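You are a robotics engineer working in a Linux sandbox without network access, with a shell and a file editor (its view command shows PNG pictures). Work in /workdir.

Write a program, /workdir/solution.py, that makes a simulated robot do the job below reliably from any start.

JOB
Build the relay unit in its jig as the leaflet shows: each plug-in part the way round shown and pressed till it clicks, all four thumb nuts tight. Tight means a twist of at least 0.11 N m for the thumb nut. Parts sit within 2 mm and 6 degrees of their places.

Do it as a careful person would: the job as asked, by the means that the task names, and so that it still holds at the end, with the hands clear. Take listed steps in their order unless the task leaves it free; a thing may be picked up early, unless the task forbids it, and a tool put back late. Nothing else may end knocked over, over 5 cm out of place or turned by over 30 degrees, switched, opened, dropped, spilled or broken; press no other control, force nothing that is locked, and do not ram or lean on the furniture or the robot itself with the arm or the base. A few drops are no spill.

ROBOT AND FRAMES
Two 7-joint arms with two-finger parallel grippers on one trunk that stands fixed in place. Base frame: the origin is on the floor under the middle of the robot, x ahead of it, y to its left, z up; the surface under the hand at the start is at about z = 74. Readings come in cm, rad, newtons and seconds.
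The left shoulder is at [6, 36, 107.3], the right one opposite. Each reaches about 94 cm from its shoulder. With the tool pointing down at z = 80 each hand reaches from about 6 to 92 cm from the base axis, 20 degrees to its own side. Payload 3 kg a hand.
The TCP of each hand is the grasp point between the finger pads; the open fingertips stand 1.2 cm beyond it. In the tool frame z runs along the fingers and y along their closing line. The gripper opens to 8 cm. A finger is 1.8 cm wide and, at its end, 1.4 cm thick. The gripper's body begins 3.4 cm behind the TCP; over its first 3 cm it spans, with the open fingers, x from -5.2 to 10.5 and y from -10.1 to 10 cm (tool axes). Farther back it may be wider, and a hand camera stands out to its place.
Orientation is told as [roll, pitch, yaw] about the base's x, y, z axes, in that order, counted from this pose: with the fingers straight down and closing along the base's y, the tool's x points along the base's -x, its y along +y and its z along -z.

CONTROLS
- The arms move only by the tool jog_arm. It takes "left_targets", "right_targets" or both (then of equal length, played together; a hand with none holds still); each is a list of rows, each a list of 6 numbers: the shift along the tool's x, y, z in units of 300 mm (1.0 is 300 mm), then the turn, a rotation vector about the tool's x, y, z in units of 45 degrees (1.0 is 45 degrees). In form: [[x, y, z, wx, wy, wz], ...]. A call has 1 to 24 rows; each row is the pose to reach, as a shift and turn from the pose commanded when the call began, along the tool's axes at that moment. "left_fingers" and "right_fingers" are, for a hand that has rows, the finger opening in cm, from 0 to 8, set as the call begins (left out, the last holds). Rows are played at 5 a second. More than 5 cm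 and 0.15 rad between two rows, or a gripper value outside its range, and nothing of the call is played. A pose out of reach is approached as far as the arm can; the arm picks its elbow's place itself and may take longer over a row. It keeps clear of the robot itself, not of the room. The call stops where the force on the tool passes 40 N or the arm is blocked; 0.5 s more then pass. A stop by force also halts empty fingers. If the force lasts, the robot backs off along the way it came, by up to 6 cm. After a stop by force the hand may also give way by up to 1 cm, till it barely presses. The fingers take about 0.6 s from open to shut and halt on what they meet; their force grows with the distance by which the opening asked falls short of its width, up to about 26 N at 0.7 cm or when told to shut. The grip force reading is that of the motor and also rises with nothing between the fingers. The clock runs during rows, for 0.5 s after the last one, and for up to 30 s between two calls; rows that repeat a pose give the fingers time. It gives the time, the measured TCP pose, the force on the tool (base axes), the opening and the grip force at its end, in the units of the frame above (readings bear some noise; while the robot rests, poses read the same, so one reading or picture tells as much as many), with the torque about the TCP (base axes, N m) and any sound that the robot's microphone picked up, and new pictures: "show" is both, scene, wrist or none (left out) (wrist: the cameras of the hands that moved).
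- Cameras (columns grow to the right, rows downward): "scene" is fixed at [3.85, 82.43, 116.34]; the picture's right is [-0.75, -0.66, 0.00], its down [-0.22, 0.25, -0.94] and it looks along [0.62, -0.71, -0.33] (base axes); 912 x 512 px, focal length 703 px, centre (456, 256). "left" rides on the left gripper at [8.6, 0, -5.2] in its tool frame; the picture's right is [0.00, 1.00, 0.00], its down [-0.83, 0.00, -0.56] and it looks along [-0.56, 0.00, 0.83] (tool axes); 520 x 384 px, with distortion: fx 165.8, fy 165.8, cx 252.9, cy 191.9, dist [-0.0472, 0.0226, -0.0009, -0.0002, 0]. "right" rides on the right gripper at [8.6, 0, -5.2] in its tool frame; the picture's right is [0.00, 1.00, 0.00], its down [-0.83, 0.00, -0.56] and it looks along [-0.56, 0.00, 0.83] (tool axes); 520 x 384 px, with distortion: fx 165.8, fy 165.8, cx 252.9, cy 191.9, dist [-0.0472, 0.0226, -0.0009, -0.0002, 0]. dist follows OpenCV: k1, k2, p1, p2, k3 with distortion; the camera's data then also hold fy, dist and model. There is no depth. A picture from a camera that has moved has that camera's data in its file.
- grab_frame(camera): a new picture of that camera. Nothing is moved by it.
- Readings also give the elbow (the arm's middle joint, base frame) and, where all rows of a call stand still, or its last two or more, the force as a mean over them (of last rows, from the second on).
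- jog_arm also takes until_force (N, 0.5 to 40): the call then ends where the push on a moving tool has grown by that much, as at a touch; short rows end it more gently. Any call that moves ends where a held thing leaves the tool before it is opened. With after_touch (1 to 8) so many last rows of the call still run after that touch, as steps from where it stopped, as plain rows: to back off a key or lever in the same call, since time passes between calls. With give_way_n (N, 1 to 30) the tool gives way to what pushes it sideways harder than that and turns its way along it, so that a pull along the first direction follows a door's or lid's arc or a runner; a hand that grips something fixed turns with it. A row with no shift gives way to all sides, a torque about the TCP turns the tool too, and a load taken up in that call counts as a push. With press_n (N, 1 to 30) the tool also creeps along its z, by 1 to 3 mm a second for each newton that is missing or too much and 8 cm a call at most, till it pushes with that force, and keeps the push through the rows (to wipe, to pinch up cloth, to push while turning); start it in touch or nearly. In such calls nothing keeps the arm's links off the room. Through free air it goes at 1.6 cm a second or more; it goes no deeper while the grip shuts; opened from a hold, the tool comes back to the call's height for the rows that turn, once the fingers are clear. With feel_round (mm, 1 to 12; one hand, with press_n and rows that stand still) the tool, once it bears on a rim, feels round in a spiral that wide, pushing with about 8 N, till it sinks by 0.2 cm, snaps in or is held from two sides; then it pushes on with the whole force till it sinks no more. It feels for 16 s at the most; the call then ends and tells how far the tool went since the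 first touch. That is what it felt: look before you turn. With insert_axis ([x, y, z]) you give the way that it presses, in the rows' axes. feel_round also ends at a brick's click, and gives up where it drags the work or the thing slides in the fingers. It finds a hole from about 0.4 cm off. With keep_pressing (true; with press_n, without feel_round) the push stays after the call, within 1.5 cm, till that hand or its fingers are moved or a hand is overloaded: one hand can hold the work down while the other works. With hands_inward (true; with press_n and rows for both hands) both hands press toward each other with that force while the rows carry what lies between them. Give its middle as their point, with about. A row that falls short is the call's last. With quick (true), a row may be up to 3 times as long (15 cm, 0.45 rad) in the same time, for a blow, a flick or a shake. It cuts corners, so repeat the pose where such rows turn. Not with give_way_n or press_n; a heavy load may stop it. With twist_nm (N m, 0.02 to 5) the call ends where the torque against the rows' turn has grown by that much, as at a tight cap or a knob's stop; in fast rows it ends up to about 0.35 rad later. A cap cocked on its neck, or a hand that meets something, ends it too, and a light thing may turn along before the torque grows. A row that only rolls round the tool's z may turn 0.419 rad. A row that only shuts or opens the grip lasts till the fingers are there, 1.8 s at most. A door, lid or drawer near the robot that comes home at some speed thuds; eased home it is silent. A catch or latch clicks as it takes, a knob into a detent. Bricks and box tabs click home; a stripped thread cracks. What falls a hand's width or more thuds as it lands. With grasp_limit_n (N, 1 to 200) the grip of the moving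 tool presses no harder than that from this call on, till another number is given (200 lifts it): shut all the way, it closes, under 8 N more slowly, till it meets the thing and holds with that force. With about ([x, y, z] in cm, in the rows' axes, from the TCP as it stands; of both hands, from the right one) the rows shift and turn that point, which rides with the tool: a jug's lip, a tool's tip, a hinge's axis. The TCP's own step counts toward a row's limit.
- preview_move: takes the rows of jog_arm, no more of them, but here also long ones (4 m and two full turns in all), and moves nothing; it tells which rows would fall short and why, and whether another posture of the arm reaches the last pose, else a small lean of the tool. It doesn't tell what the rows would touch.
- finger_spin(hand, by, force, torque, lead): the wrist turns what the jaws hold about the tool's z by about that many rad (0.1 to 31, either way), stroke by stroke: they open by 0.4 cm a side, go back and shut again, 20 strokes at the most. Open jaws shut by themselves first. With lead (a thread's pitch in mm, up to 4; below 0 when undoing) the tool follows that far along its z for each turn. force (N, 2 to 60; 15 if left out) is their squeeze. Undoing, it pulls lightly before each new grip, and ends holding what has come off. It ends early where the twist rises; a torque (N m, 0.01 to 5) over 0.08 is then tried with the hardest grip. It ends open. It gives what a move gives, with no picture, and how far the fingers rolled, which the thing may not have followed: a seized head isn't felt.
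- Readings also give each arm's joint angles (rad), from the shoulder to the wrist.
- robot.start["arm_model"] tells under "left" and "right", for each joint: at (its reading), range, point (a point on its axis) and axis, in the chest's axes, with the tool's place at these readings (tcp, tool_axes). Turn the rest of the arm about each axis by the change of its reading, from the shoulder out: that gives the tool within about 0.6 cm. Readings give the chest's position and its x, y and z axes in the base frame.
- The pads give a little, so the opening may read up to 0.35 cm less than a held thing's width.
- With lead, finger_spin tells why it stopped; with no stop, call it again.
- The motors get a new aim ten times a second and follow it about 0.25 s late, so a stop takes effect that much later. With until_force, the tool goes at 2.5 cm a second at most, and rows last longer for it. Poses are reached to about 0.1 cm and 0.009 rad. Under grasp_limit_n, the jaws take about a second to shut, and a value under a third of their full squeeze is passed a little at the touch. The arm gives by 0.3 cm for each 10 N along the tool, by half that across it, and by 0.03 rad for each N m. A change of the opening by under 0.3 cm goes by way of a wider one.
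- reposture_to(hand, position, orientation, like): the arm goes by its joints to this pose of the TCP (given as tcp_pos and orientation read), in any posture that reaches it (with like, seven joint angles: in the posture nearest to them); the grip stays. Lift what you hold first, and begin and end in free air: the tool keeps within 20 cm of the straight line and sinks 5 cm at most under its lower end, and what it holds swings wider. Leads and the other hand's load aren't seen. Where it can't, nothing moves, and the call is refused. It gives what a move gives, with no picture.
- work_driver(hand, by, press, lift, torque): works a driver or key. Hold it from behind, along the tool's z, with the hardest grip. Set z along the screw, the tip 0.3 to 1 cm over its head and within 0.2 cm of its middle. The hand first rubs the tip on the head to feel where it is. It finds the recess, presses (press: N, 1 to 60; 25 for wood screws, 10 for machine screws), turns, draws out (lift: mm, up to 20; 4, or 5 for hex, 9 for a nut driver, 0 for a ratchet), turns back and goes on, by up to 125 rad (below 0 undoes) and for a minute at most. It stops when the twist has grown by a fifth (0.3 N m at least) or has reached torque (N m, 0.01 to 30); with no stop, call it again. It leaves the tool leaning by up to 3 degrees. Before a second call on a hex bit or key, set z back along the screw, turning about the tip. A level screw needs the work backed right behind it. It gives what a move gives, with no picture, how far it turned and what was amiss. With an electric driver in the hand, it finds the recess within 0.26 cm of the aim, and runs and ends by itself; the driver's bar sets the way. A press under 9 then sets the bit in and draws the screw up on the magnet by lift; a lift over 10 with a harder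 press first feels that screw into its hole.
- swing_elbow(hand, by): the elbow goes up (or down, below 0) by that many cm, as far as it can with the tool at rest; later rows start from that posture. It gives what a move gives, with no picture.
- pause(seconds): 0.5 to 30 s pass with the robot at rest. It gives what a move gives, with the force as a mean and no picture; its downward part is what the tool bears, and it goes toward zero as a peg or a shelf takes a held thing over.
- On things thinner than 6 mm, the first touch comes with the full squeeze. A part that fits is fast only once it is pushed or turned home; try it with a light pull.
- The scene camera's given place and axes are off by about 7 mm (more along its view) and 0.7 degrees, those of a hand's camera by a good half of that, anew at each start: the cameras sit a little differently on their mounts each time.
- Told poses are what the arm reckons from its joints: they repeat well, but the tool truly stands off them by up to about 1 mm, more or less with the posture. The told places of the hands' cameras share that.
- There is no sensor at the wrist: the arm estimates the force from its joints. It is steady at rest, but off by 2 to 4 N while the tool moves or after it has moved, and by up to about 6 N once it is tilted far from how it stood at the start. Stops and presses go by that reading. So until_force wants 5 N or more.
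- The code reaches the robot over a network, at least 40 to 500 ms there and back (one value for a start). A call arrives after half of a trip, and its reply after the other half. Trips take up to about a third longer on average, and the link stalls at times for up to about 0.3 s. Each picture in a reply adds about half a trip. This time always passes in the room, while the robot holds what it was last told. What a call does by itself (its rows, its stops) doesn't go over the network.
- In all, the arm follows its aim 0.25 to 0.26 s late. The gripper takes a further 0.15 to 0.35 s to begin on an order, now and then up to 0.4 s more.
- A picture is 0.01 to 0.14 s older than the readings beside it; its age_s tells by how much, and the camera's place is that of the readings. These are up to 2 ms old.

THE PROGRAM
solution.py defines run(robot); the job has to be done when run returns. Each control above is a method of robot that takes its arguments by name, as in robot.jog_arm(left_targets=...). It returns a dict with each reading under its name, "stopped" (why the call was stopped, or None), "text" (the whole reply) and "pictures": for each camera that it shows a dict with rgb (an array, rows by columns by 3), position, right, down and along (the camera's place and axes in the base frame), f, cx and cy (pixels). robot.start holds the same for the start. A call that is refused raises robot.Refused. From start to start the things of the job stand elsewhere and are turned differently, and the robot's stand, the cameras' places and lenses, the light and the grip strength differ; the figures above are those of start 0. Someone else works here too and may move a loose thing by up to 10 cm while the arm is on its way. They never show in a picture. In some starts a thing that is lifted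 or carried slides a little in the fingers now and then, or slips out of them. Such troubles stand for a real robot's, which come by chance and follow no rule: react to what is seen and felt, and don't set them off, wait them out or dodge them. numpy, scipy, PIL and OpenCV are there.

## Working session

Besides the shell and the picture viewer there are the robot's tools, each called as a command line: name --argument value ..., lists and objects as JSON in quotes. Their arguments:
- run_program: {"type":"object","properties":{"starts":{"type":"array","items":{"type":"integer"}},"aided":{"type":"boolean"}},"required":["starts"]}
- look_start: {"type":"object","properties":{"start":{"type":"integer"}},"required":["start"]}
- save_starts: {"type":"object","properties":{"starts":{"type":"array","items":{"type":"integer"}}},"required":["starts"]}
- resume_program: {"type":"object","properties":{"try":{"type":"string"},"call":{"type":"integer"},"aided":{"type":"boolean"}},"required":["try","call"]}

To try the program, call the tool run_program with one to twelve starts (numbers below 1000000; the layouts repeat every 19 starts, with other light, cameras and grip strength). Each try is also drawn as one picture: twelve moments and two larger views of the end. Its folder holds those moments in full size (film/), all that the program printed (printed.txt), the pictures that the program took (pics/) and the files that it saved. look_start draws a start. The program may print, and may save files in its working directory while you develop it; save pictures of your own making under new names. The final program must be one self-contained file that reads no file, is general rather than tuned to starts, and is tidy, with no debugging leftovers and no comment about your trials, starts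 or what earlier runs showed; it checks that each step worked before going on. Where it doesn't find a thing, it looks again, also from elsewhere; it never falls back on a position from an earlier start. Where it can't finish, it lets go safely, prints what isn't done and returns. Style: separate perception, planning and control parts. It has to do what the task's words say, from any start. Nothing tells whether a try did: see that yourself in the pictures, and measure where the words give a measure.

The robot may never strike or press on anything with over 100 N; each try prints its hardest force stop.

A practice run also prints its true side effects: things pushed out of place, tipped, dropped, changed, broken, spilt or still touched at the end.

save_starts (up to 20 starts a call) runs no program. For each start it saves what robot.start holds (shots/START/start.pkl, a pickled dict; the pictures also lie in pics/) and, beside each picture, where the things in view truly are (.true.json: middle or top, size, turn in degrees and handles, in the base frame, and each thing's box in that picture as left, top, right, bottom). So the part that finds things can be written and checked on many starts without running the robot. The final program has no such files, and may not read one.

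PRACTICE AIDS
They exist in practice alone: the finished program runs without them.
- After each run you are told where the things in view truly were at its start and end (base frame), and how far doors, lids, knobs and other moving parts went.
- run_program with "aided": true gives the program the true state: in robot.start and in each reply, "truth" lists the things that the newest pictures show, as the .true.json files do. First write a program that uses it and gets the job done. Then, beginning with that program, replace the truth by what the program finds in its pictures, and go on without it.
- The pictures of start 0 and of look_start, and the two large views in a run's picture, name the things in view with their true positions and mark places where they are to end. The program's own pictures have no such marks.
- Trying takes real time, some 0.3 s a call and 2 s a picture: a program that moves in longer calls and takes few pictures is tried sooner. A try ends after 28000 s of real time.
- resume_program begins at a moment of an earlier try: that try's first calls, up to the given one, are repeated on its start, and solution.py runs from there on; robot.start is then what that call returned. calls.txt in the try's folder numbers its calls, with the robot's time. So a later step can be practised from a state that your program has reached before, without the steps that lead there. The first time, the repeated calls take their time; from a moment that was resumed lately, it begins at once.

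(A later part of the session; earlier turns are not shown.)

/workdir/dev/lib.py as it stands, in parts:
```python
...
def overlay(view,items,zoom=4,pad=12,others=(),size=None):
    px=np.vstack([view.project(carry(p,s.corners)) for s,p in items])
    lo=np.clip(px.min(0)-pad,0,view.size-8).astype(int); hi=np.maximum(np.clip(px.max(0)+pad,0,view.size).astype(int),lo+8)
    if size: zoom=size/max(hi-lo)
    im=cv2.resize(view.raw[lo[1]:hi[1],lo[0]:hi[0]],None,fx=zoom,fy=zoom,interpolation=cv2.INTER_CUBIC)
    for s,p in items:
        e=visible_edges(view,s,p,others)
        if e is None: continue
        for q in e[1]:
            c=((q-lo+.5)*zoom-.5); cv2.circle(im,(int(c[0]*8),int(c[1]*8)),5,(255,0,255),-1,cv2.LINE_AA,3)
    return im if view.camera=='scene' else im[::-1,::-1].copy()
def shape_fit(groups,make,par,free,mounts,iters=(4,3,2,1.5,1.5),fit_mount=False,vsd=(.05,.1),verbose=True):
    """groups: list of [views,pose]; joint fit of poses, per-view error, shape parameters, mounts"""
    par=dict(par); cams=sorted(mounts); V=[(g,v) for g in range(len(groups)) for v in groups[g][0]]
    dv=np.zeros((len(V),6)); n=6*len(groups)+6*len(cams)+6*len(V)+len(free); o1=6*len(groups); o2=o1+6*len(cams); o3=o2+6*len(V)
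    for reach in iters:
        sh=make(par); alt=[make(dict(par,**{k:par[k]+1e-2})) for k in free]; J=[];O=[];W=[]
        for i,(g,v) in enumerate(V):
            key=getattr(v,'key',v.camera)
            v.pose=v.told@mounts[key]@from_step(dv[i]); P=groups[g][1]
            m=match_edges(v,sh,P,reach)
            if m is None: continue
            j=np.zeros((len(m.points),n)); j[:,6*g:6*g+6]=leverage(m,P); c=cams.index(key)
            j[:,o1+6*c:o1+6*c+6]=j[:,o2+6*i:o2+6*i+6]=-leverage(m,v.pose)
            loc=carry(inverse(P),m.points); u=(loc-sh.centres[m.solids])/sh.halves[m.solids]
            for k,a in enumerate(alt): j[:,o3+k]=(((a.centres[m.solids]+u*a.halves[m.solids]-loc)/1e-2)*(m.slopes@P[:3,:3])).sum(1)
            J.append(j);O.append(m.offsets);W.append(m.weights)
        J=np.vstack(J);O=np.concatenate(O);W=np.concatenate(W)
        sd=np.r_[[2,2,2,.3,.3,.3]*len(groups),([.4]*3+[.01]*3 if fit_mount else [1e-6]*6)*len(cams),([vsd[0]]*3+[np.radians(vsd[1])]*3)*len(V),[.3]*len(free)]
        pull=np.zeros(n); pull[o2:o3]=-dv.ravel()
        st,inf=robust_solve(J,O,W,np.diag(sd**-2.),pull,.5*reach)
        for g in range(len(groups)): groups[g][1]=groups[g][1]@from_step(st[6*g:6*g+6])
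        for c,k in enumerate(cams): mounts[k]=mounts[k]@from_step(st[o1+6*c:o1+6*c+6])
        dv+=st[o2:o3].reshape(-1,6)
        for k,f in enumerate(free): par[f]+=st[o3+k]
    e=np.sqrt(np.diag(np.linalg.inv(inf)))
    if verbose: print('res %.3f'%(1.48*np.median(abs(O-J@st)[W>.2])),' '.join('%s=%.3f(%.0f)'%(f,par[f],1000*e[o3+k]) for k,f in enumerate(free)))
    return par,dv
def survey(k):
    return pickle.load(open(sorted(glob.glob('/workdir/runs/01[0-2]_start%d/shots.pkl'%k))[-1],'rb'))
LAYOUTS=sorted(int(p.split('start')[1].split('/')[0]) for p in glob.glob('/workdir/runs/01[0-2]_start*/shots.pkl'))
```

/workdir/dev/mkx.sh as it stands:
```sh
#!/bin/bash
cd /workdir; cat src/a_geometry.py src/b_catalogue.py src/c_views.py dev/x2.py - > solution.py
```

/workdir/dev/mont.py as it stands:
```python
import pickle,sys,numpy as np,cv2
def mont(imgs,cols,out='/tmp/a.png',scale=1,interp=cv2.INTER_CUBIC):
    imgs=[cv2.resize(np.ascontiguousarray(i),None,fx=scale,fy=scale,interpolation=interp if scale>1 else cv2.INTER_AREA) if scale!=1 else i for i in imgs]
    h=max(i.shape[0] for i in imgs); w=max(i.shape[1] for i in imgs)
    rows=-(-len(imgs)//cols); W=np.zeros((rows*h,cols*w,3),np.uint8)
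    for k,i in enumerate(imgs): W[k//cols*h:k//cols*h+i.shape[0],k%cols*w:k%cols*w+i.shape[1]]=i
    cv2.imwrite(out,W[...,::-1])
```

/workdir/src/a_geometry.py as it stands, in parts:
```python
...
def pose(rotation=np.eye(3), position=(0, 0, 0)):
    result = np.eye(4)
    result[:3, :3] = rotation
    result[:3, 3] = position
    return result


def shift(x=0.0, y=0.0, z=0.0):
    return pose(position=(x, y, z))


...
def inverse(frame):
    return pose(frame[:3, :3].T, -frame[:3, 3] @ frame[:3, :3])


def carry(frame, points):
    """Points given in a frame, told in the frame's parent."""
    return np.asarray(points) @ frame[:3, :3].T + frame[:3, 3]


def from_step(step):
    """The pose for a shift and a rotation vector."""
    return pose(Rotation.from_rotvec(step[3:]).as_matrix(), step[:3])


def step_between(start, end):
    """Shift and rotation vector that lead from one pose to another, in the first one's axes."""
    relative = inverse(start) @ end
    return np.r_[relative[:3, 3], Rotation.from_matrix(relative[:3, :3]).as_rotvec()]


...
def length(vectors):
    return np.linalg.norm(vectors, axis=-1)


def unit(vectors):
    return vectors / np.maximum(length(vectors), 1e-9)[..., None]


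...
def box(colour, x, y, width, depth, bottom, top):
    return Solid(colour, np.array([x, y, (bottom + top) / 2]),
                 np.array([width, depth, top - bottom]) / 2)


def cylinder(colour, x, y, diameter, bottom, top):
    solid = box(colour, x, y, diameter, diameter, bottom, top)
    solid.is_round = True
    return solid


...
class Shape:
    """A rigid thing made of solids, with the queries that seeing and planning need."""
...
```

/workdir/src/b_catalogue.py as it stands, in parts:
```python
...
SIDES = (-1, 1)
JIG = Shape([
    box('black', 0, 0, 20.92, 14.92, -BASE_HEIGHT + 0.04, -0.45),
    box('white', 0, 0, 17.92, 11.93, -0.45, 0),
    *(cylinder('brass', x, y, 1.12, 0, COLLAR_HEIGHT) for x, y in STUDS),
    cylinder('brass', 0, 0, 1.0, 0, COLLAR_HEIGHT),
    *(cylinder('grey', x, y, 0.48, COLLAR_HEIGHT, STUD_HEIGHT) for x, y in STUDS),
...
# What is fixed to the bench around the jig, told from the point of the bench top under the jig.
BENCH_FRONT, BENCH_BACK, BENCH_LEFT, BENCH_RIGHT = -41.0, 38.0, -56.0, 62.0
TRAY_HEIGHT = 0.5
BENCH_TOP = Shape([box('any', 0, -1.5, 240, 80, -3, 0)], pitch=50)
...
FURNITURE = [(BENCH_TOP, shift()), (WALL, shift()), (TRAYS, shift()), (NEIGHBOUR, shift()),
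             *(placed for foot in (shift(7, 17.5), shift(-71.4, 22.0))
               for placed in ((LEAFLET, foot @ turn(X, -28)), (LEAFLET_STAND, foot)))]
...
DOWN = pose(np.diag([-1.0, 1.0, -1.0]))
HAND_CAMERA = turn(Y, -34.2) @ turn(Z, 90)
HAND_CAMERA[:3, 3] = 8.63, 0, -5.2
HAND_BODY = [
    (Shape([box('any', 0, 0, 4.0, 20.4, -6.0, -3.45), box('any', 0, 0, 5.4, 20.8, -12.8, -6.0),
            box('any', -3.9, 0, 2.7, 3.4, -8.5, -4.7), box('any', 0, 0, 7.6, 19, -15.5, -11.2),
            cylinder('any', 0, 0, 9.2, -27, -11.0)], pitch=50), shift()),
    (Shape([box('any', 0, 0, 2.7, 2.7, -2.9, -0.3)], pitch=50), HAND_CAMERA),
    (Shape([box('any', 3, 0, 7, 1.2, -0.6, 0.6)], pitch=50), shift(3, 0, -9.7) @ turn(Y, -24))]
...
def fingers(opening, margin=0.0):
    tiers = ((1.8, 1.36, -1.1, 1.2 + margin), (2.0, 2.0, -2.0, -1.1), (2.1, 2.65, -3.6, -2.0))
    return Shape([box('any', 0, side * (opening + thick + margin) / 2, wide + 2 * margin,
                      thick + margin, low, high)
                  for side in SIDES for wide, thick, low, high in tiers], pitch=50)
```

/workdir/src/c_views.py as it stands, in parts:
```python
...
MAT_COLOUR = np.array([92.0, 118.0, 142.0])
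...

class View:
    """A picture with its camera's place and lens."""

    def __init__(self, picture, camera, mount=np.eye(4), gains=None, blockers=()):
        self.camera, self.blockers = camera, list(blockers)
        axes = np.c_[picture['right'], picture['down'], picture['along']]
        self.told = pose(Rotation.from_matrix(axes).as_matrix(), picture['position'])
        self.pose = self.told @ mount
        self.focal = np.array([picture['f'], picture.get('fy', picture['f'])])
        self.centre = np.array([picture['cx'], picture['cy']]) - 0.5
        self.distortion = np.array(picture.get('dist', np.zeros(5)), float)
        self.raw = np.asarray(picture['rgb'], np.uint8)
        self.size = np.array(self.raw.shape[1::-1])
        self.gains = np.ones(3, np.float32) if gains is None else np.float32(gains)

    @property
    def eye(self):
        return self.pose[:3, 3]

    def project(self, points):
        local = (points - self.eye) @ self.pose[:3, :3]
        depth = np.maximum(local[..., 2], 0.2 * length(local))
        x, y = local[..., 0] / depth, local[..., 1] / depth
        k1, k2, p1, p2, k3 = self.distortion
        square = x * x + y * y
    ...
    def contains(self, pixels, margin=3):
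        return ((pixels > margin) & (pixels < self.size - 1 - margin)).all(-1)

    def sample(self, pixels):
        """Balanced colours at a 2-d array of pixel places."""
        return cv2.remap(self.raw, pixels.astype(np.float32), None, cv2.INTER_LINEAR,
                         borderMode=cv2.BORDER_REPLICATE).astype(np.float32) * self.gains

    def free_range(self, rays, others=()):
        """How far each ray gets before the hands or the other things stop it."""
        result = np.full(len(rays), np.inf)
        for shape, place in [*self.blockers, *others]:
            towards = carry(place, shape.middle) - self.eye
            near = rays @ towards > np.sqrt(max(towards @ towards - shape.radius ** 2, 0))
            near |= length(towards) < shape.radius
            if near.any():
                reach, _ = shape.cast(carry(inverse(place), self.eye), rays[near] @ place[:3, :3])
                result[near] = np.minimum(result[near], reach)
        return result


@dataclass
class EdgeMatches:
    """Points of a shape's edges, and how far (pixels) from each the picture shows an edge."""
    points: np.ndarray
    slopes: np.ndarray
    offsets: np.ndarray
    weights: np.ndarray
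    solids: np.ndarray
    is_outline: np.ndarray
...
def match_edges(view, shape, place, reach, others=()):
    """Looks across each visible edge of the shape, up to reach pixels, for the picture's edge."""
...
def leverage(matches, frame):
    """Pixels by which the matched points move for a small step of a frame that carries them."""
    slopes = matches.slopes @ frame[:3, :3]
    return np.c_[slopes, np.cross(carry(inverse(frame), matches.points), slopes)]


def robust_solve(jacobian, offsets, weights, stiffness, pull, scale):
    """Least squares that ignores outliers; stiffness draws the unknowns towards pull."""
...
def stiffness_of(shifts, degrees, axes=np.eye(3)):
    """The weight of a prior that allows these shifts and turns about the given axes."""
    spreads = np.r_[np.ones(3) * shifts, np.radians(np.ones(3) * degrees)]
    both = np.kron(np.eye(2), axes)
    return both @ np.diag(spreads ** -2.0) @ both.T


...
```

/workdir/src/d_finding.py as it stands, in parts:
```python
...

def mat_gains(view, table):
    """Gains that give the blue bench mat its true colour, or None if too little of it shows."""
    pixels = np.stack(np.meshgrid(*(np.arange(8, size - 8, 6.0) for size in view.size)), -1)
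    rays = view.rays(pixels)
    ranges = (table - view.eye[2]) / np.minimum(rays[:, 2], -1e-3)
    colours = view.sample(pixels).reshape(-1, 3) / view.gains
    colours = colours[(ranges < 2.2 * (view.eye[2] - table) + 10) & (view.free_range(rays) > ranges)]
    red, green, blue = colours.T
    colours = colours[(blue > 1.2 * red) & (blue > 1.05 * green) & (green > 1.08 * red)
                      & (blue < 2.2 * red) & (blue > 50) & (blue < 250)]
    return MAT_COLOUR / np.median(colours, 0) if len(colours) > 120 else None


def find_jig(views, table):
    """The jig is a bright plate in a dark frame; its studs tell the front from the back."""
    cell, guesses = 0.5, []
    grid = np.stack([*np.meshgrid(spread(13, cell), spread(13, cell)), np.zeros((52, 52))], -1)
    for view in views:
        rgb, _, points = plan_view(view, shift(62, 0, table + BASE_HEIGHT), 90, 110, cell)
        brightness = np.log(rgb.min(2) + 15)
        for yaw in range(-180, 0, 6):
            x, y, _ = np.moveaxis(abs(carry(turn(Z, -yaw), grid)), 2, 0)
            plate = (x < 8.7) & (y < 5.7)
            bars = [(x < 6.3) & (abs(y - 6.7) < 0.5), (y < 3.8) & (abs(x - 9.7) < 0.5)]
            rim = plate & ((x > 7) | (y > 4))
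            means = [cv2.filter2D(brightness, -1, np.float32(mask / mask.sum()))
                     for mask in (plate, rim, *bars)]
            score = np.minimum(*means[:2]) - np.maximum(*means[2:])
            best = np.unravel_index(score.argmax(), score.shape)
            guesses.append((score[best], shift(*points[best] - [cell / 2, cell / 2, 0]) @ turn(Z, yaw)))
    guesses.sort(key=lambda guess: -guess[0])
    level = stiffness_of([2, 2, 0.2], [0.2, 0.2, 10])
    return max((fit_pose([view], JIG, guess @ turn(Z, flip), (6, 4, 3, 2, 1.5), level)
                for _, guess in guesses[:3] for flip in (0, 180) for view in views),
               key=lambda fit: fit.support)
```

View /tmp/a.png

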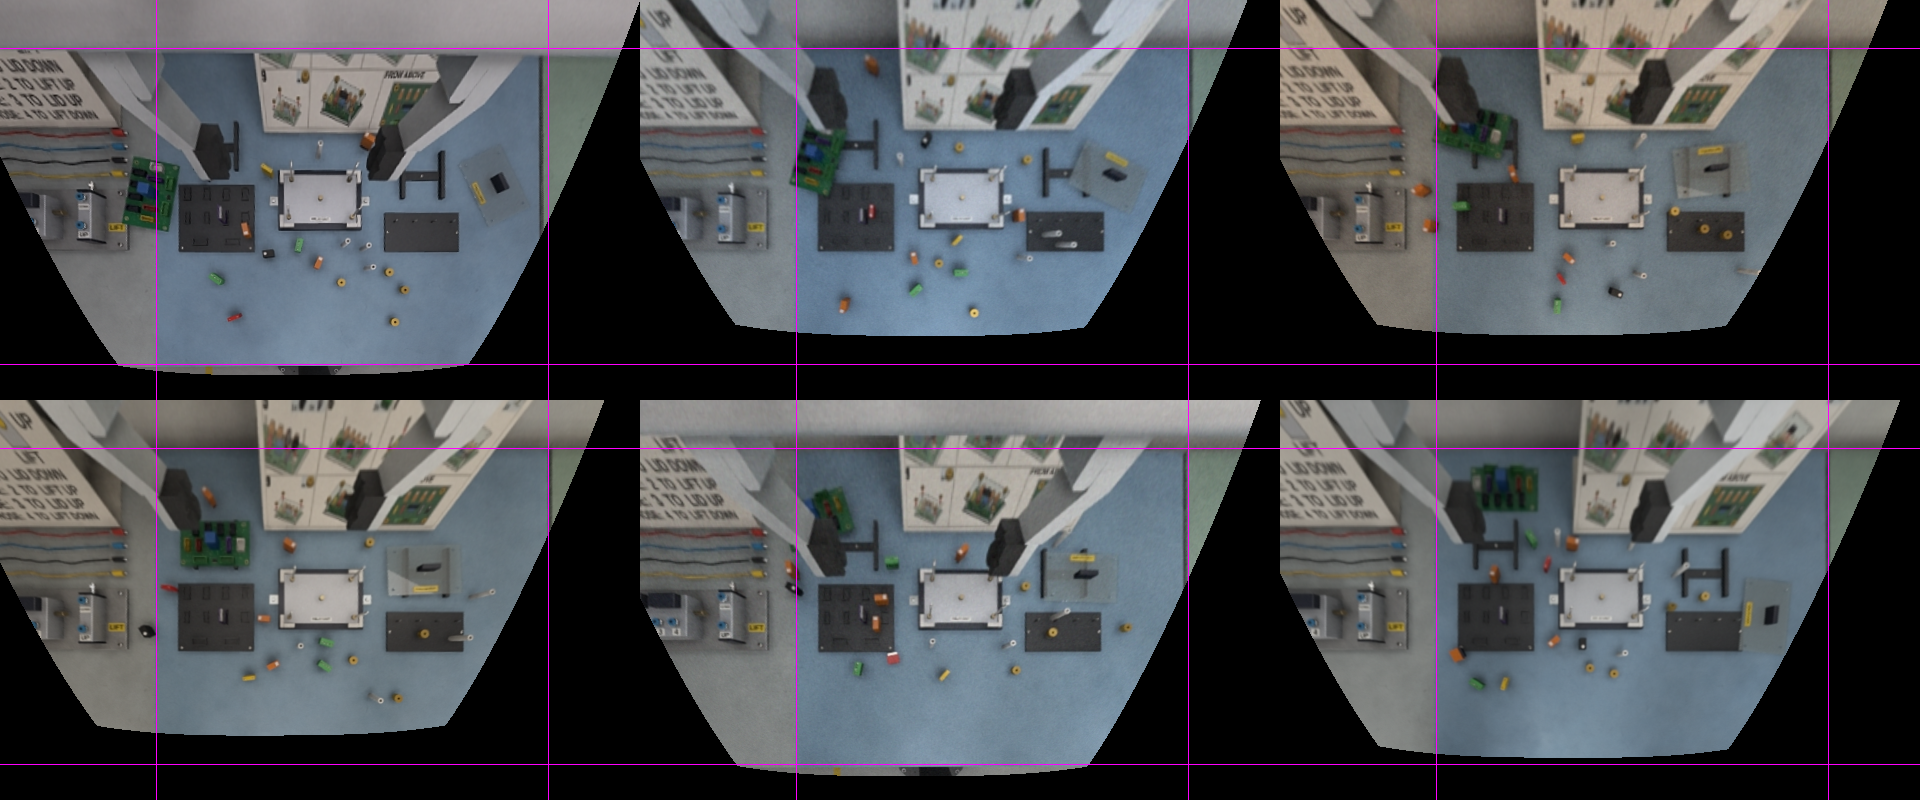

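```bash
cd /workdir && cat > /tmp/t.py <<'EOF'
import sys; sys.path.insert(0,'/workdir/dev')
from lib import *
ims=[]; out={}
def blockers(s): return [(HAND_BODY[0][0],s['T']),(fingers(8.,.3),s['T'])]
for k in LAYOUTS:
    d=survey(k)
    for side in ('left','right'):
        ss=[s for s in d['shots'] if s['cam']==side and s['name']!='over']
        vs=[View(s,side,blockers=blockers(s)) for s in ss]
        cols=[]
        for v in vs:
            x,y=np.meshgrid(np.arange(-39,54,1.),np.arange(-38,37,1.)); P=carry(d['bench'],np.c_[x.ravel(),y.ravel(),0*x.ravel()])
            px=v.project(P); ok=v.contains(px,20)&(length(P-v.eye)<35); P,px=P[ok],px[ok]
            ok=v.free_range(unit(P-v.eye),[(s,d['bench']@p) for s,p in FURNITURE[1:]]+[(JIG,d['bench']@shift(z=1.2))])>length(P-v.eye)
            c=np.median(v.sample(px[ok][None])[0],0); cols.append(c); v.gains=np.float32(MAT_COLOUR/c)
        cols=np.array(cols)
        res=[]
        for sel in (vs[:3],vs):
            mounts={side:np.eye(4)}; g=[[sel,d['bench']@shift(z=1.2)]]
            par,dv=shape_fit(g,lambda p:JIG,{},[],mounts,iters=(9,6,4,3,2,1.5,1.5),fit_mount=True,vsd=(.03,.08),verbose=False)
            m=step_between(np.eye(4),mounts[side]); m[3:]=np.degrees(m[3:]); res.append(m)
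        out[k,side]=(mounts[side],g[0][1])
        print(k,side[0],res[0],res[1]-res[0],g[0][1][2,3].round(2),cols[:,1].astype(int),(cols[:,0]/cols[:,2]).mean().round(2),(cols[:,0]/cols[:,2]).std().round(3))
        v=vs[0]; v.pose=v.told@mounts[side]; v.blockers=[]
        PAD=Shape([box('black',0,s*(ss[0]['w']/2+.4),1.76,.8,-1,.9) for s in (1,)])
        if k<5: ims.append(overlay(v,[(PAD,ss[0]['T'])],size=330))
pickle.dump(out,open('/tmp/mounts.pkl','wb'))
mont(ims,5)
EOF
time python3 /tmp/t.py
```

```text
0 l [ 0.248  0.348 -0.66   0.031 -0.455 -0.435] [-0.03   0.002  0.013  0.045  0.092 -0.015] 75.11 [113 112 126 132 128  96 110] 0.76 0.007
0 r [ 0.025  0.215  0.158  0.048  0.24  -0.015] [-0.036  0.008 -0.018  0.03   0.088 -0.318] 75.15 [109 116 122 141 141 128 137] 0.77 0.003
1 l [-0.203 -0.149  0.381 -0.146  0.524 -0.248] [ 0.036 -0.022  0.028 -0.031 -0.104  0.306] 75.24 [118 129 146 136 146 101 120] 0.75 0.008
1 r [ 0.011  0.226  0.068 -0.12   0.466  0.202] [-0.026  0.011  0.04   0.082  0.08  -0.054] 75.14 [117 103 118 124 124 119 129] 0.69 0.008
2 l [-0.047 -0.132 -0.767  0.194 -0.195 -0.043] [-0.028 -0.002  0.042  0.067  0.071  0.112] 75.22 [186 177 201 225 192 145 174] 0.81 0.013
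2 r [-0.055 -0.402 -1.053 -0.266  0.237  0.19 ] [-0.077 -0.005  0.038  0.044  0.199 -0.254] 75.17 [120 122 129 144 149 129 135] 0.81 0.016
3 l [ 0.264 -0.025 -0.185 -0.131  0.098 -0.37 ] [ 0.027  0.017  0.017  0.078 -0.053  0.433] 75.33 [110 106 130 131 124  92 101] 0.69 0.006
3 r [-0.055 -0.035 -0.24  -0.729 -0.304 -0.482] [ 0.01  -0.008  0.067  0.083 -0.041  0.021] 75.18 [111 118 114 141 149 126 128] 0.74 0.007
4 l [-0.27   0.025 -0.572 -0.051  0.293  0.219] [ 0.02  -0.029  0.07   0.004 -0.053  0.184] 75.2 [117 109 121 130 136  85  98] 0.79 0.013
4 r [ 0.092  0.066 -0.646 -0.168 -0.091 -0.193] [ 0.009  0.015  0.019  0.081 -0.028 -0.093] 75.13 [ 98 116 115 127 133 114 145] 0.78 0.013
5 l [-0.603 -0.005 -0.179 -0.119 -0.263 -0.228] [ 0.015  0.002  0.001  0.028 -0.029  0.176] 75.27 [116 102 120 128 134  80 107] 0.8 0.009
5 r [ 0.125 -0.225  0.043 -0.178 -0.258  0.078] [-0.    -0.027  0.053  0.019 -0.01  -0.069] 75.19 [121 124 114 137 156 133 136] 0.73 0.008
6 l [-0.483 -0.171 -0.353 -0.062 -0.104 -0.163] [-0.033  0.001  0.029  0.049  0.083 -0.106] 75.24 [126 121 142 131 124  84 118] 0.74 0.008
6 r [-0.385 -0.039 -0.973  0.132 -0.296  0.374] [-0.04   0.017  0.02   0.075  0.095 -0.196] 75.18 [130 137 142 133 143 135 145] 0.72 0.007
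8 l [-0.024 -0.444 -0.477 -0.052  0.073 -0.122] [ 0.037 -0.018  0.028 -0.018 -0.095  0.275] 75.31 [109 111 122 125 103  86  97] 0.77 0.01
8 r [ 0.509 -0.319 -0.219 -0.228 -0.1    0.065] [-0.045  0.006 -0.01   0.046  0.099 -0.297] 75.16 [ 91  99 106 120 121  94 120] 0.77 0.009
9 l [-0.377 -0.019 -0.736 -0.191 -0.044 -0.72 ] [-0.005  0.014  0.02   0.066  0.017  0.246] 75.26 [138 129 129 173 152  96 119] 0.71 0.005
9 r [-0.182  0.444  0.04  -0.74  -0.515 -0.129] [-0.043 -0.022  0.035 -0.021  0.113 -0.183] 75.17 [158 163 156 187 186 168 183] 0.75 0.006
11 l [ 0.319 -0.081 -0.016 -0.114  0.019 -0.577] [ 0.021  0.016  0.026  0.086 -0.071  0.128] 75.18 [104 106 128 136 118  86 114] 0.77 0.015
11 r [-0.203 -0.356  0.384 -0.131 -0.327  0.686] [-0.053 -0.004  0.07   0.088  0.13  -0.387] 75.05 [ 92  91  93  96 113  98 104] 0.78 0.018
12 l [ 0.22  -0.011  0.109 -0.366 -0.133 -0.032] [-0.035  0.024  0.009  0.082  0.086 -0.044] 75.34 [182 174 179 199 195 137 154] 0.76 0.01
12 r [ 0.09  -0.478  0.035 -0.147 -0.365  0.296] [-0.067 -0.025  0.046 -0.003  0.157 -0.365] 75.18 [155 155 162 167 181 157 167] 0.75 0.007
13 l [ 0.027  0.229 -0.486  0.018 -0.103 -0.191] [ 0.026 -0.027  0.045 -0.006 -0.067  0.126] 75.21 [120 118 125 125 119  93 104] 0.76 0.005
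13 r [ 0.202 -0.053 -0.055 -0.072 -0.208  0.396] [-0.046  0.012  0.035  0.095  0.106 -0.288] 75.19 [136 149 132 169 174 163 174] 0.69 0.007
14 l [-0.206 -0.191  0.125 -0.229  0.051 -0.303] [ 0.04  -0.009  0.009 -0.002 -0.099  0.291] 75.25 [122 100 118 121 117  85 101] 0.86 0.008
14 r [ 0.045  0.173  0.248 -0.164 -0.498  0.088] [-0.025 -0.003  0.037  0.042  0.066 -0.193] 75.17 [118 117 102 116 124 106 119] 0.86 0.01
15 l [-0.248 -0.119 -0.43   0.286  0.157 -0.403] [ 0.039  0.004  0.007  0.035 -0.097  0.107] 75.38 [133 135 138 145 143 108 108] 0.72 0.008
15 r [-0.193 -0.086  0.184 -0.478 -0.526  0.348] [-0.067 -0.013  0.067  0.058  0.18  -0.332] 75.09 [ 95 103  98 121 119 103 128] 0.75 0.006
17 l [-0.266 -0.038 -0.243 -0.055  0.413 -0.61 ] [ 0.049  0.005 -0.008  0.023 -0.107  0.416] 75.24 [115 126 123 136 119  76 108] 0.84 0.011
17 r [-0.007 -0.234  0.99  -0.047 -0.018  0.005] [-0.023  0.008  0.037  0.087  0.063 -0.189] 75.15 [116 127 106 147 168 135 145] 0.87 0.015
real	0m22.266s
user	0m22.057s
sys	0m0.172s
```

View /tmp/a.png

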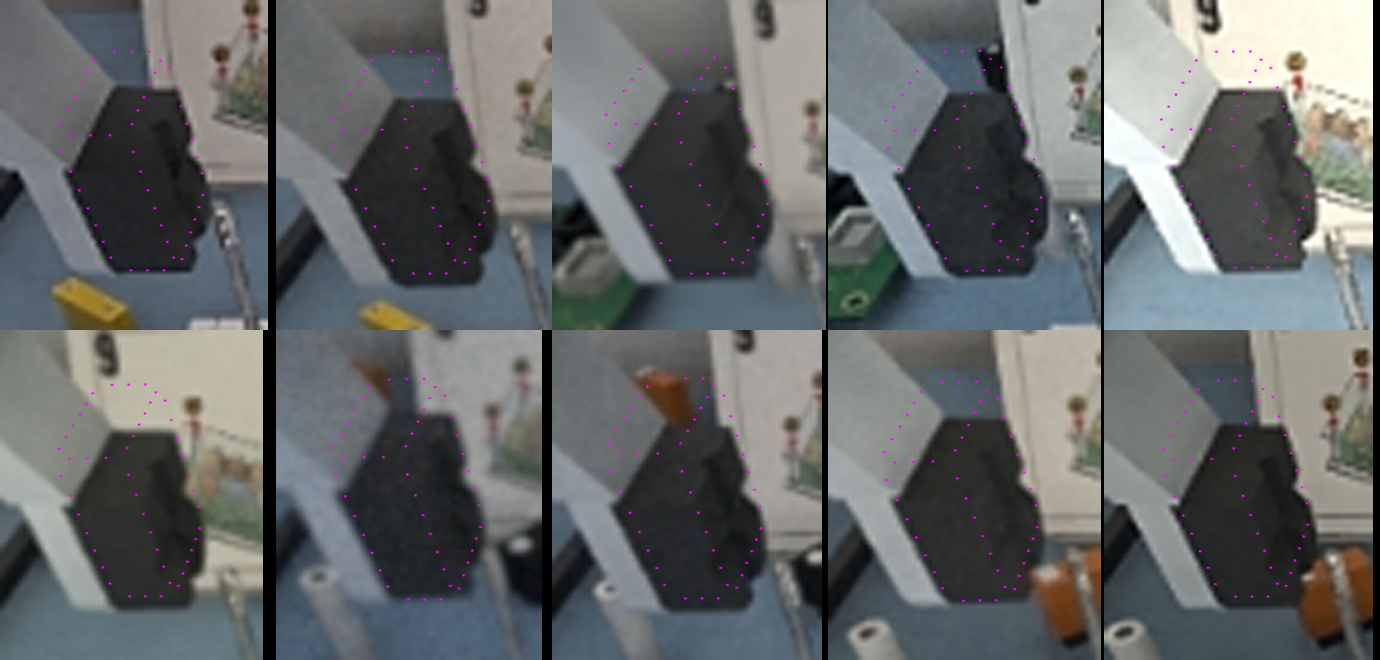

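```bash
cd /workdir && cat > /tmp/t.py <<'EOF'
import sys; sys.path.insert(0,'/workdir/dev')
from lib import *
for k in LAYOUTS[:8]:
    d=survey(k); st=pickle.load(open('shots/%d/start.pkl'%k,'rb'))
    for side in ('left','right'):
        ss=[s for s in d['shots'] if s['cam']==side]
        e=np.array([np.r_[View(s,side).told[:3,3]-(s['T']@HAND_CAMERA)[:3,3],np.degrees(step_between(s['T']@HAND_CAMERA,View(s,side).told)[3:])] for s in ss])
        T=pose(Rotation.from_euler('xyz',st[side+'_orientation']).as_matrix(),st[side+'_tcp_pos'])@DOWN
        print(k,side[0],e.mean(0),e.std(0),View(st['pictures'][side],side).told[:3,3]-(T@HAND_CAMERA)[:3,3],st['chest position'])
s=ss[2]; print({k:v for k,v in s.items() if k not in('rgb','truth','T')}, st['left_tcp_pos'],st['left_orientation'])
EOF
time python3 /tmp/t.py
```

```text
0 l [ 0.005 -0.017  0.01   0.012 -0.048 -0.012] [0.017 0.015 0.018 0.064 0.037 0.045] [-0.02   0.007 -0.027] [-0.01, -0.02, 107.3]
0 r [-0.062 -0.078 -0.035  0.051 -0.004 -0.008] [0.009 0.008 0.016 0.043 0.051 0.045] [-0.06 -0.07 -0.05] [-0.01, -0.02, 107.3]
1 l [ 0.015  0.022  0.013 -0.026  0.031 -0.006] [0.01  0.017 0.016 0.056 0.035 0.04 ] [0.01  0.037 0.02 ] [-0.01, 0.0, 107.31]
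1 r [ 0.1   -0.029 -0.04  -0.021 -0.014 -0.017] [0.018 0.005 0.017 0.064 0.043 0.024] [ 0.08 -0.03 -0.05] [-0.01, 0.0, 107.31]
2 l [-0.005 -0.027  0.003 -0.068 -0.056  0.007] [0.009 0.011 0.015 0.082 0.122 0.036] [-0.    -0.03  -0.027] [-0.0, -0.01, 107.27]
2 r [-0.103 -0.067 -0.1   -0.01  -0.083  0.012] [0.017 0.013 0.014 0.08  0.073 0.028] [-0.08 -0.03 -0.08] [-0.0, -0.01, 107.27]
3 l [ 0.004 -0.039  0.008 -0.039  0.026  0.021] [0.017 0.019 0.019 0.048 0.044 0.028] [ 0.   -0.03 -0.02] [-0.0, 0.01, 107.3]
3 r [-0.113 -0.075 -0.053 -0.042 -0.02  -0.013] [0.027 0.01  0.017 0.034 0.013 0.025] [-0.151 -0.08  -0.084] [-0.0, 0.01, 107.3]
4 l [ 0.012 -0.013  0.003 -0.087  0.031  0.047] [0.02  0.013 0.008 0.074 0.051 0.027] [ 0.02  -0.03   0.013] [0.01, -0.0, 107.31]
4 r [-0.06  -0.109 -0.051 -0.064 -0.014  0.014] [0.009 0.01  0.015 0.048 0.06  0.021] [-0.09  -0.093 -0.03 ] [0.01, -0.0, 107.31]
5 l [-0.046  0.005 -0.007  0.023  0.037  0.052] [0.013 0.021 0.023 0.034 0.048 0.035] [-0.05 -0.03  0.  ] [-0.01, -0.0, 107.3]
5 r [-0.068  0.125 -0.063 -0.038  0.038  0.037] [0.018 0.01  0.016 0.088 0.068 0.039] [-0.07  0.12 -0.03] [-0.01, -0.0, 107.3]
6 l [ 0.01  -0.02   0.015  0.007  0.035 -0.026] [0.019 0.01  0.014 0.037 0.047 0.04 ] [ 0.02 -0.05  0.  ] [-0.01, 0.01, 107.3]
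6 r [-0.048 -0.094 -0.049 -0.018  0.01  -0.023] [0.009 0.012 0.01  0.034 0.029 0.043] [-0.04  -0.093 -0.03 ] [-0.01, 0.01, 107.3]
8 l [-0.03   0.034  0.004  0.004 -0.059  0.058] [0.012 0.014 0.018 0.06  0.048 0.032] [-0.04   0.017 -0.   ] [0.01, 0.01, 107.31]
8 r [ 0.048  0.107 -0.053  0.028  0.002  0.025] [0.013 0.018 0.005 0.048 0.058 0.032] [ 0.04  0.12 -0.06] [0.01, 0.01, 107.31]
{'position': array([66.47,  2.05, 96.66]), 'right': array([0.766, 0.643, 0.001]), 'down': array([ 0.634, -0.756,  0.161]), 'along': array([ 0.105, -0.123, -0.987]), 'f': 165.8, 'cx': 252.9, 'cy': 191.9, 'fy': 165.8, 'dist': array([-0.047,  0.023, -0.001, -0.   ,  0.   ]), 'model': 'radial', 'age_s': 0.046, 'name': 'jig', 'cam': 'right', 'w': 7.99, 'q': array([0.279, 0.852, 0.157, 1.283, 0.323, 1.168, 1.112])} [58.59, 25.79, 106.26] [0.0, 0.0, 0.002]
real	0m0.460s
user	0m0.366s
sys	0m0.072s
```

```bash
cd /workdir && python3 - <<'EOF'
import re
p='src/c_views.py'; s=open(p).read()
old=s[s.index('class View:'):s.index('    @property\n    def eye')]
new='''class View:
    """A picture from a hand's camera, with its lens, its place and the hand that is in the way."""

    def __init__(self, picture, side, opening, offset=np.zeros(3), mount=np.eye(4)):
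        axes = np.c_[picture['right'], picture['down'], picture['along']]
        self.told = pose(Rotation.from_matrix(axes).as_matrix(), picture['position'] - offset)
        self.pose, self.tool = self.told @ mount, self.told @ inverse(HAND_CAMERA)
        self.side, self.opening = side, opening
        self.blockers = [(PALM, self.tool), (fingers(round(opening, 1)), self.tool)]
        self.focal = np.array([picture['f'], picture['fy']])
        self.centre = np.array([picture['cx'], picture['cy']]) - 0.5
        self.distortion = np.array(picture['dist'], float)
        self.raw = np.asarray(picture['rgb'], np.uint8)
        self.size = np.array(self.raw.shape[1::-1])
        self.gains = np.ones(3, np.float32)

'''
s=s.replace(old,new)
s=s.replace('''            near = rays @ towards > np.sqrt''','''            near = rays @ towards > np.sqrt''')
s=s.replace('''        return result


@dataclass
class EdgeMatches''','''        return result

    def sees(self, points, others=(), margin=3):
        """Which of the points are in the picture and not hidden."""
        seen, towards = self.contains(self.project(points), margin), points - self.eye
        seen[seen] = self.free_range(unit(towards[seen]), others) > length(towards[seen]) - 0.1
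        return seen


@dataclass
class EdgeMatches''')
s+='''

def calibrate(views, jig):
    """Finds how a camera truly sits on its hand, from its views of the jig and the finger pads."""
    mount, count = np.eye(4), len(views)
    blocks = [stiffness_of(2, 10), stiffness_of(0.5, 0.5), *[stiffness_of(0.04, 0.08)] * count]
    stiffness = np.diag(np.concatenate([np.diag(block) for block in blocks]))
    for reach in (10, 7, 5, 3, 2, 1.5, 1.5):
        rows, offsets, weights = [], [], []
        for k, view in enumerate(views):
            pads = Shape([box('black', *PAD[:1], side * (view.opening / 2 + PAD[1]), *PAD[2:])
                          for side in SIDES], pitch=0.1)
            for shape, place in ((JIG, jig), (pads, view.tool))[:1 if reach > 5 else 2]:
                blockers, view.blockers = view.blockers, view.blockers if shape is JIG else []
                matches = match_edges(view, shape, place, reach)
                view.blockers = blockers
                if matches is not None:
                    of_camera, on_bench = -leverage(matches, view.pose), shape is JIG
                    rows.append(np.c_[on_bench * leverage(matches, jig), of_camera,
                                      on_bench * np.kron(np.eye(count)[k], of_camera)])
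                    offsets.append(matches.offsets)
                    weights.append(matches.weights * (1 if on_bench else 2 * matches.is_outline / count))
        pull = np.r_[np.zeros(6), step_between(mount, np.eye(4)), np.zeros(6 * count)]
        step, _ = robust_solve(np.vstack(rows), np.concatenate(offsets), np.concatenate(weights),
                               stiffness, pull, 0.5 * reach)
        jig, mount = jig @ from_step(step[:6]), mount @ from_step(step[6:12])
        for view in views:
            view.pose = view.told @ mount
    return mount, jig
'''
open(p,'w').write(s)
p='src/b_catalogue.py'; s=open(p).read()
s=s.replace('''HAND_BODY = [
    (Shape([box('any', 0, 0, 4.0, 20.4, -6.0, -3.45), box('any', 0, 0, 5.4, 20.8, -12.8, -6.0),
            box('any', -3.9, 0, 2.7, 3.4, -8.5, -4.7), box('any', 0, 0, 7.6, 19, -15.5, -11.2),
            cylinder('any', 0, 0, 9.2, -27, -11.0)], pitch=50), shift()),''','''PAD = (0.38, 0.44, 1.0, 0.82, -0.97, 0.87)
PALM = Shape([box('any', 0, 0, 4.0, 20.4, -6.0, -3.45), box('any', 0, 0, 5.4, 20.8, -12.8, -6.0),
              box('any', -3.9, 0, 2.7, 3.4, -8.5, -4.7), box('any', 0, 0, 7.6, 19, -15.5, -11.2),
              cylinder('any', 0, 0, 9.2, -27, -11.0)], pitch=50)
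HAND_BODY = [
    (PALM, shift()),''')
s=s.replace("BENCH_FRONT, BENCH_BACK, BENCH_LEFT, BENCH_RIGHT = -41.0, 38.0, -56.0, 62.0","BENCH_FRONT, BENCH_BACK, BENCH_LEFT, BENCH_RIGHT = -41.0, 38.0, -56.0, 62.0\nMAT_LEFT, MAT_RIGHT = -41.0, 55.0")
open(p,'w').write(s)
p='src/d_finding.py'; s=open(p).read()
old=s[s.index('def mat_gains'):s.index('def find_jig')]
new='''def mat_gains(view, bench, others):
    """Gains that give the bench mat its true colour, or None if too little of it shows."""
    x, y = np.meshgrid(np.arange(MAT_LEFT + 2, MAT_RIGHT - 2), np.arange(BENCH_FRONT + 3, BENCH_BACK - 2))
    points = carry(bench, np.c_[x.ravel(), y.ravel(), np.zeros(x.size)])
    points = points[length(points - view.eye) < 15 + 1.2 * (view.eye[2] - bench[2, 3])]
    points = points[view.sees(points, others, margin=15)]
    if len(points) < 40:
        return None
    return np.float32(MAT_COLOUR / np.median(view.sample(view.project(points)[None])[0] / view.gains, 0))


'''
s=s.replace(old,new); open(p,'w').write(s)
p='dev/lib.py'; s=open(p).read()
s=s.replace("return im if view.camera=='scene' else im[::-1,::-1].copy()","return im[::-1,::-1].copy()").replace("getattr(v,'key',v.camera)","getattr(v,'key',v.side)")
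s+='''def survey_views(k,cal=True):
    d=survey(k); out=[]; jigs={}; furn=[(s,d['bench']@p) for s,p in FURNITURE[1:]]+[(JIG,d['bench']@shift(z=1.2))]
    C=pickle.load(open('/tmp/cal.pkl','rb')) if cal else None
    for side in ('left','right'):
        ss=[s for s in d['shots'] if s['cam']==side]
        off=np.mean([s['position']-(s['T']@HAND_CAMERA)[:3,3] for s in ss],0)
        for s in ss:
            v=View(s,side,s['w'],off,C[k,side][0] if cal else np.eye(4)); v.name=s['name']; v.gains=mat_gains(v,d['bench'],furn); out.append(v)
        if cal: jigs[side]=C[k,side][1]
    truth={}
    for s in d['shots']:
        for t in s['truth']: truth[t['name'],round(t['centre'][0]),round(t['centre'][1])]=t
    return out,(jigs if cal else d['bench']),list(truth.values())
'''
open(p,'w').write(s)
EOF
cat > /tmp/t.py <<'EOF'
import sys; sys.path.insert(0,'/workdir/dev')
from lib import *
M=pickle.load(open('/tmp/mounts.pkl','rb'))
def make(p): return Shape([box('black',(p['xn']+p['xf'])/2,s*(4+(p['yi']+p['yo'])/2),p['xn']-p['xf'],p['yo']-p['yi'],p['zl'],p['zh']) for s in SIDES],pitch=.1)
V=[]
for k in LAYOUTS:
    vs,b,_=survey_views(k,False)
    for v in vs[1:8:3]+vs[8::3]:
        v.blockers=[]; v.told=HAND_CAMERA@M[k,v.side][0]; v.key='a'; V.append(v)
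print({round(v.opening,2) for v in V})
g=[[V,np.eye(4)]]
par=dict(xn=.88,xf=-.12,yi=.03,yo=.85,zl=-.97,zh=.87)
for it in range(2):
    g=[[V,np.eye(4)]]
    par,dv=shape_fit(g,make,par,['xf','yi','yo','zl'],{'a':np.eye(4)},vsd=(.04,.15),iters=(3,2,1.5,1.5))
    print(step_between(np.eye(4),g[0][1]),dv.std(0))
mont([overlay(v,[(make(par),g[0][1])],size=900) for v in V[::16]],2)
EOF
time python3 /tmp/t.py
```

```text
{8.0, 8.01, 7.99}
res 0.174 xf=-0.075(12) yi=-0.003(35) yo=1.069(44) zl=-1.101(18)
[-0.203  0.002  0.271  0.001 -0.022  0.   ] [0.013 0.016 0.022 0.001 0.001 0.001]
res 0.142 xf=-0.025(12) yi=-0.054(35) yo=1.004(44) zl=-1.238(20)
[-0.097 -0.006  0.184 -0.002 -0.028 -0.003] [0.012 0.015 0.019 0.001 0.001 0.001]
real	0m10.761s
user	0m9.667s
sys	0m1.057s
```

View /tmp/a.png

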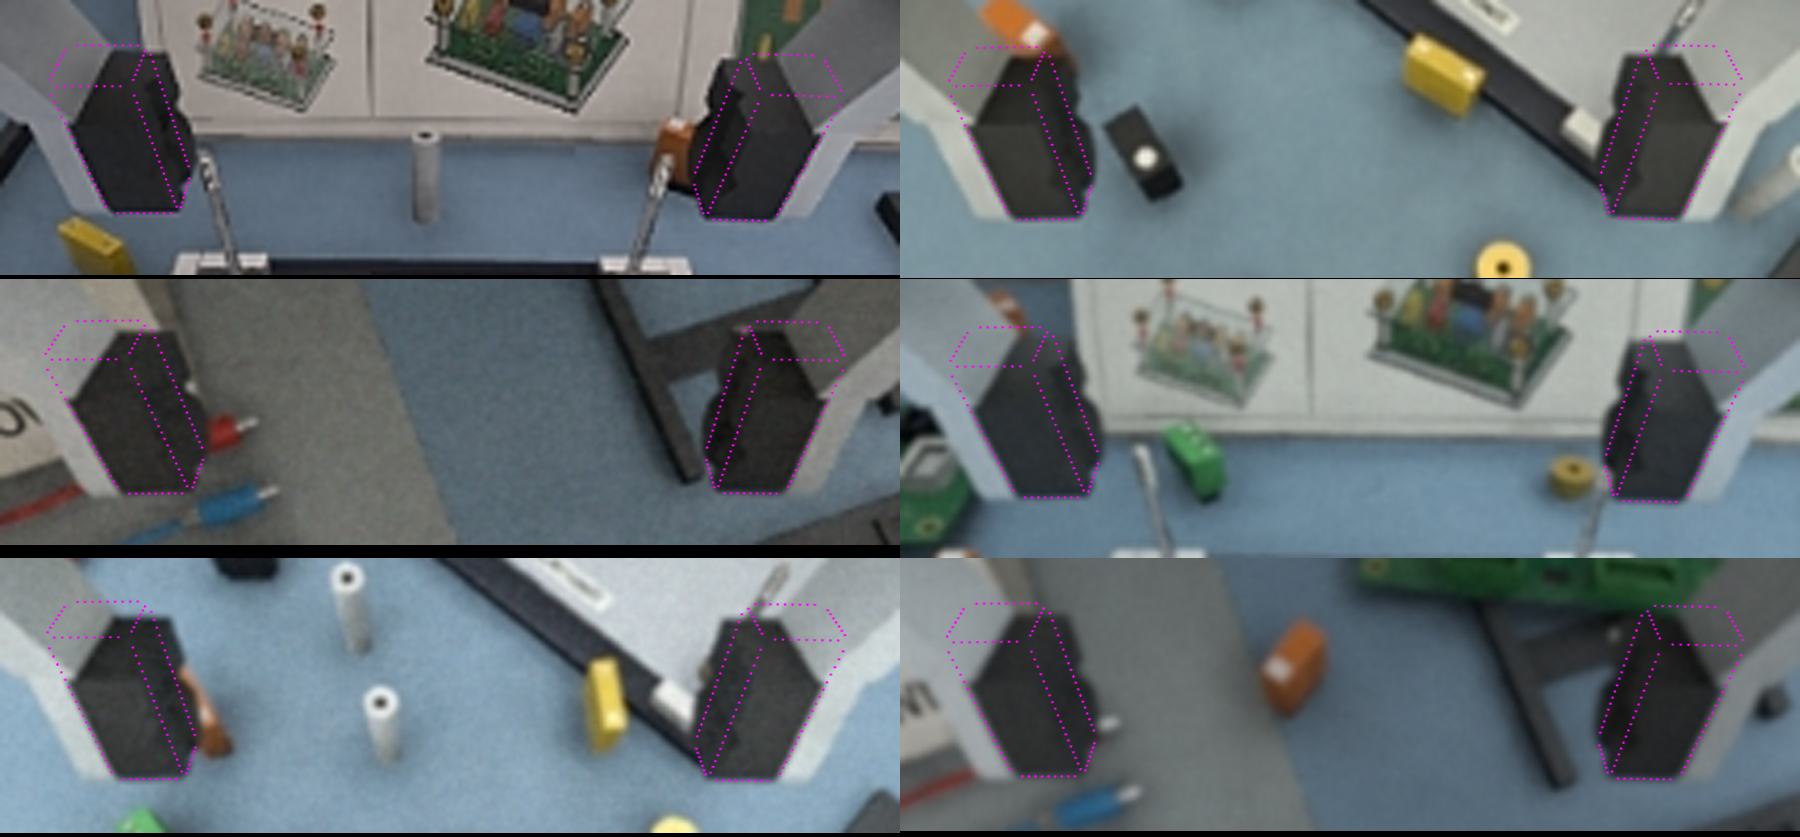

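```bash
cd /workdir && sed -i 's/vsd=(.05,.1),verbose=True/vsd=(.05,.1),verbose=True,psd=[2,2,2,.3,.3,.3]/; s/sd=np.r_\[\[2,2,2,.3,.3,.3\]\*len(groups)/sd=np.r_[list(psd)*len(groups)/' dev/lib.py && python3 - <<'EOF'
s=open('/tmp/t.py').read()
s=s.replace("par=dict(xn=.88,xf=-.12,yi=.03,yo=.85,zl=-.97,zh=.87)","par=dict(xn=.88,xf=-.5,yi=.06,yo=.85,zl=-.9,zh=.87)").replace("['xf','yi','yo','zl']","['xf','yi','yo','zl','zh']+['xn']*it").replace("iters=","psd=[1e-6]*6,iters=").replace("V[::16]","V[::24]")
open('/tmp/t.py','w').write(s)
EOF
python3 /tmp/t.py
```

```text
{8.0, 8.01, 7.99}
res 0.226 xf=-0.551(5) yi=-0.109(3) yo=0.942(3) zl=-0.800(7) zh=0.982(7)
[-0. -0.  0.  0. -0. -0.] [0.012 0.014 0.022 0.001 0.001 0.001]
res 0.228 xf=-0.860(76) yi=0.020(32) yo=1.111(40) zl=-0.525(38) zh=1.199(51) xn=0.611(65)
[-0.  0.  0.  0. -0. -0.] [0.012 0.015 0.025 0.001 0.001 0.001]
```

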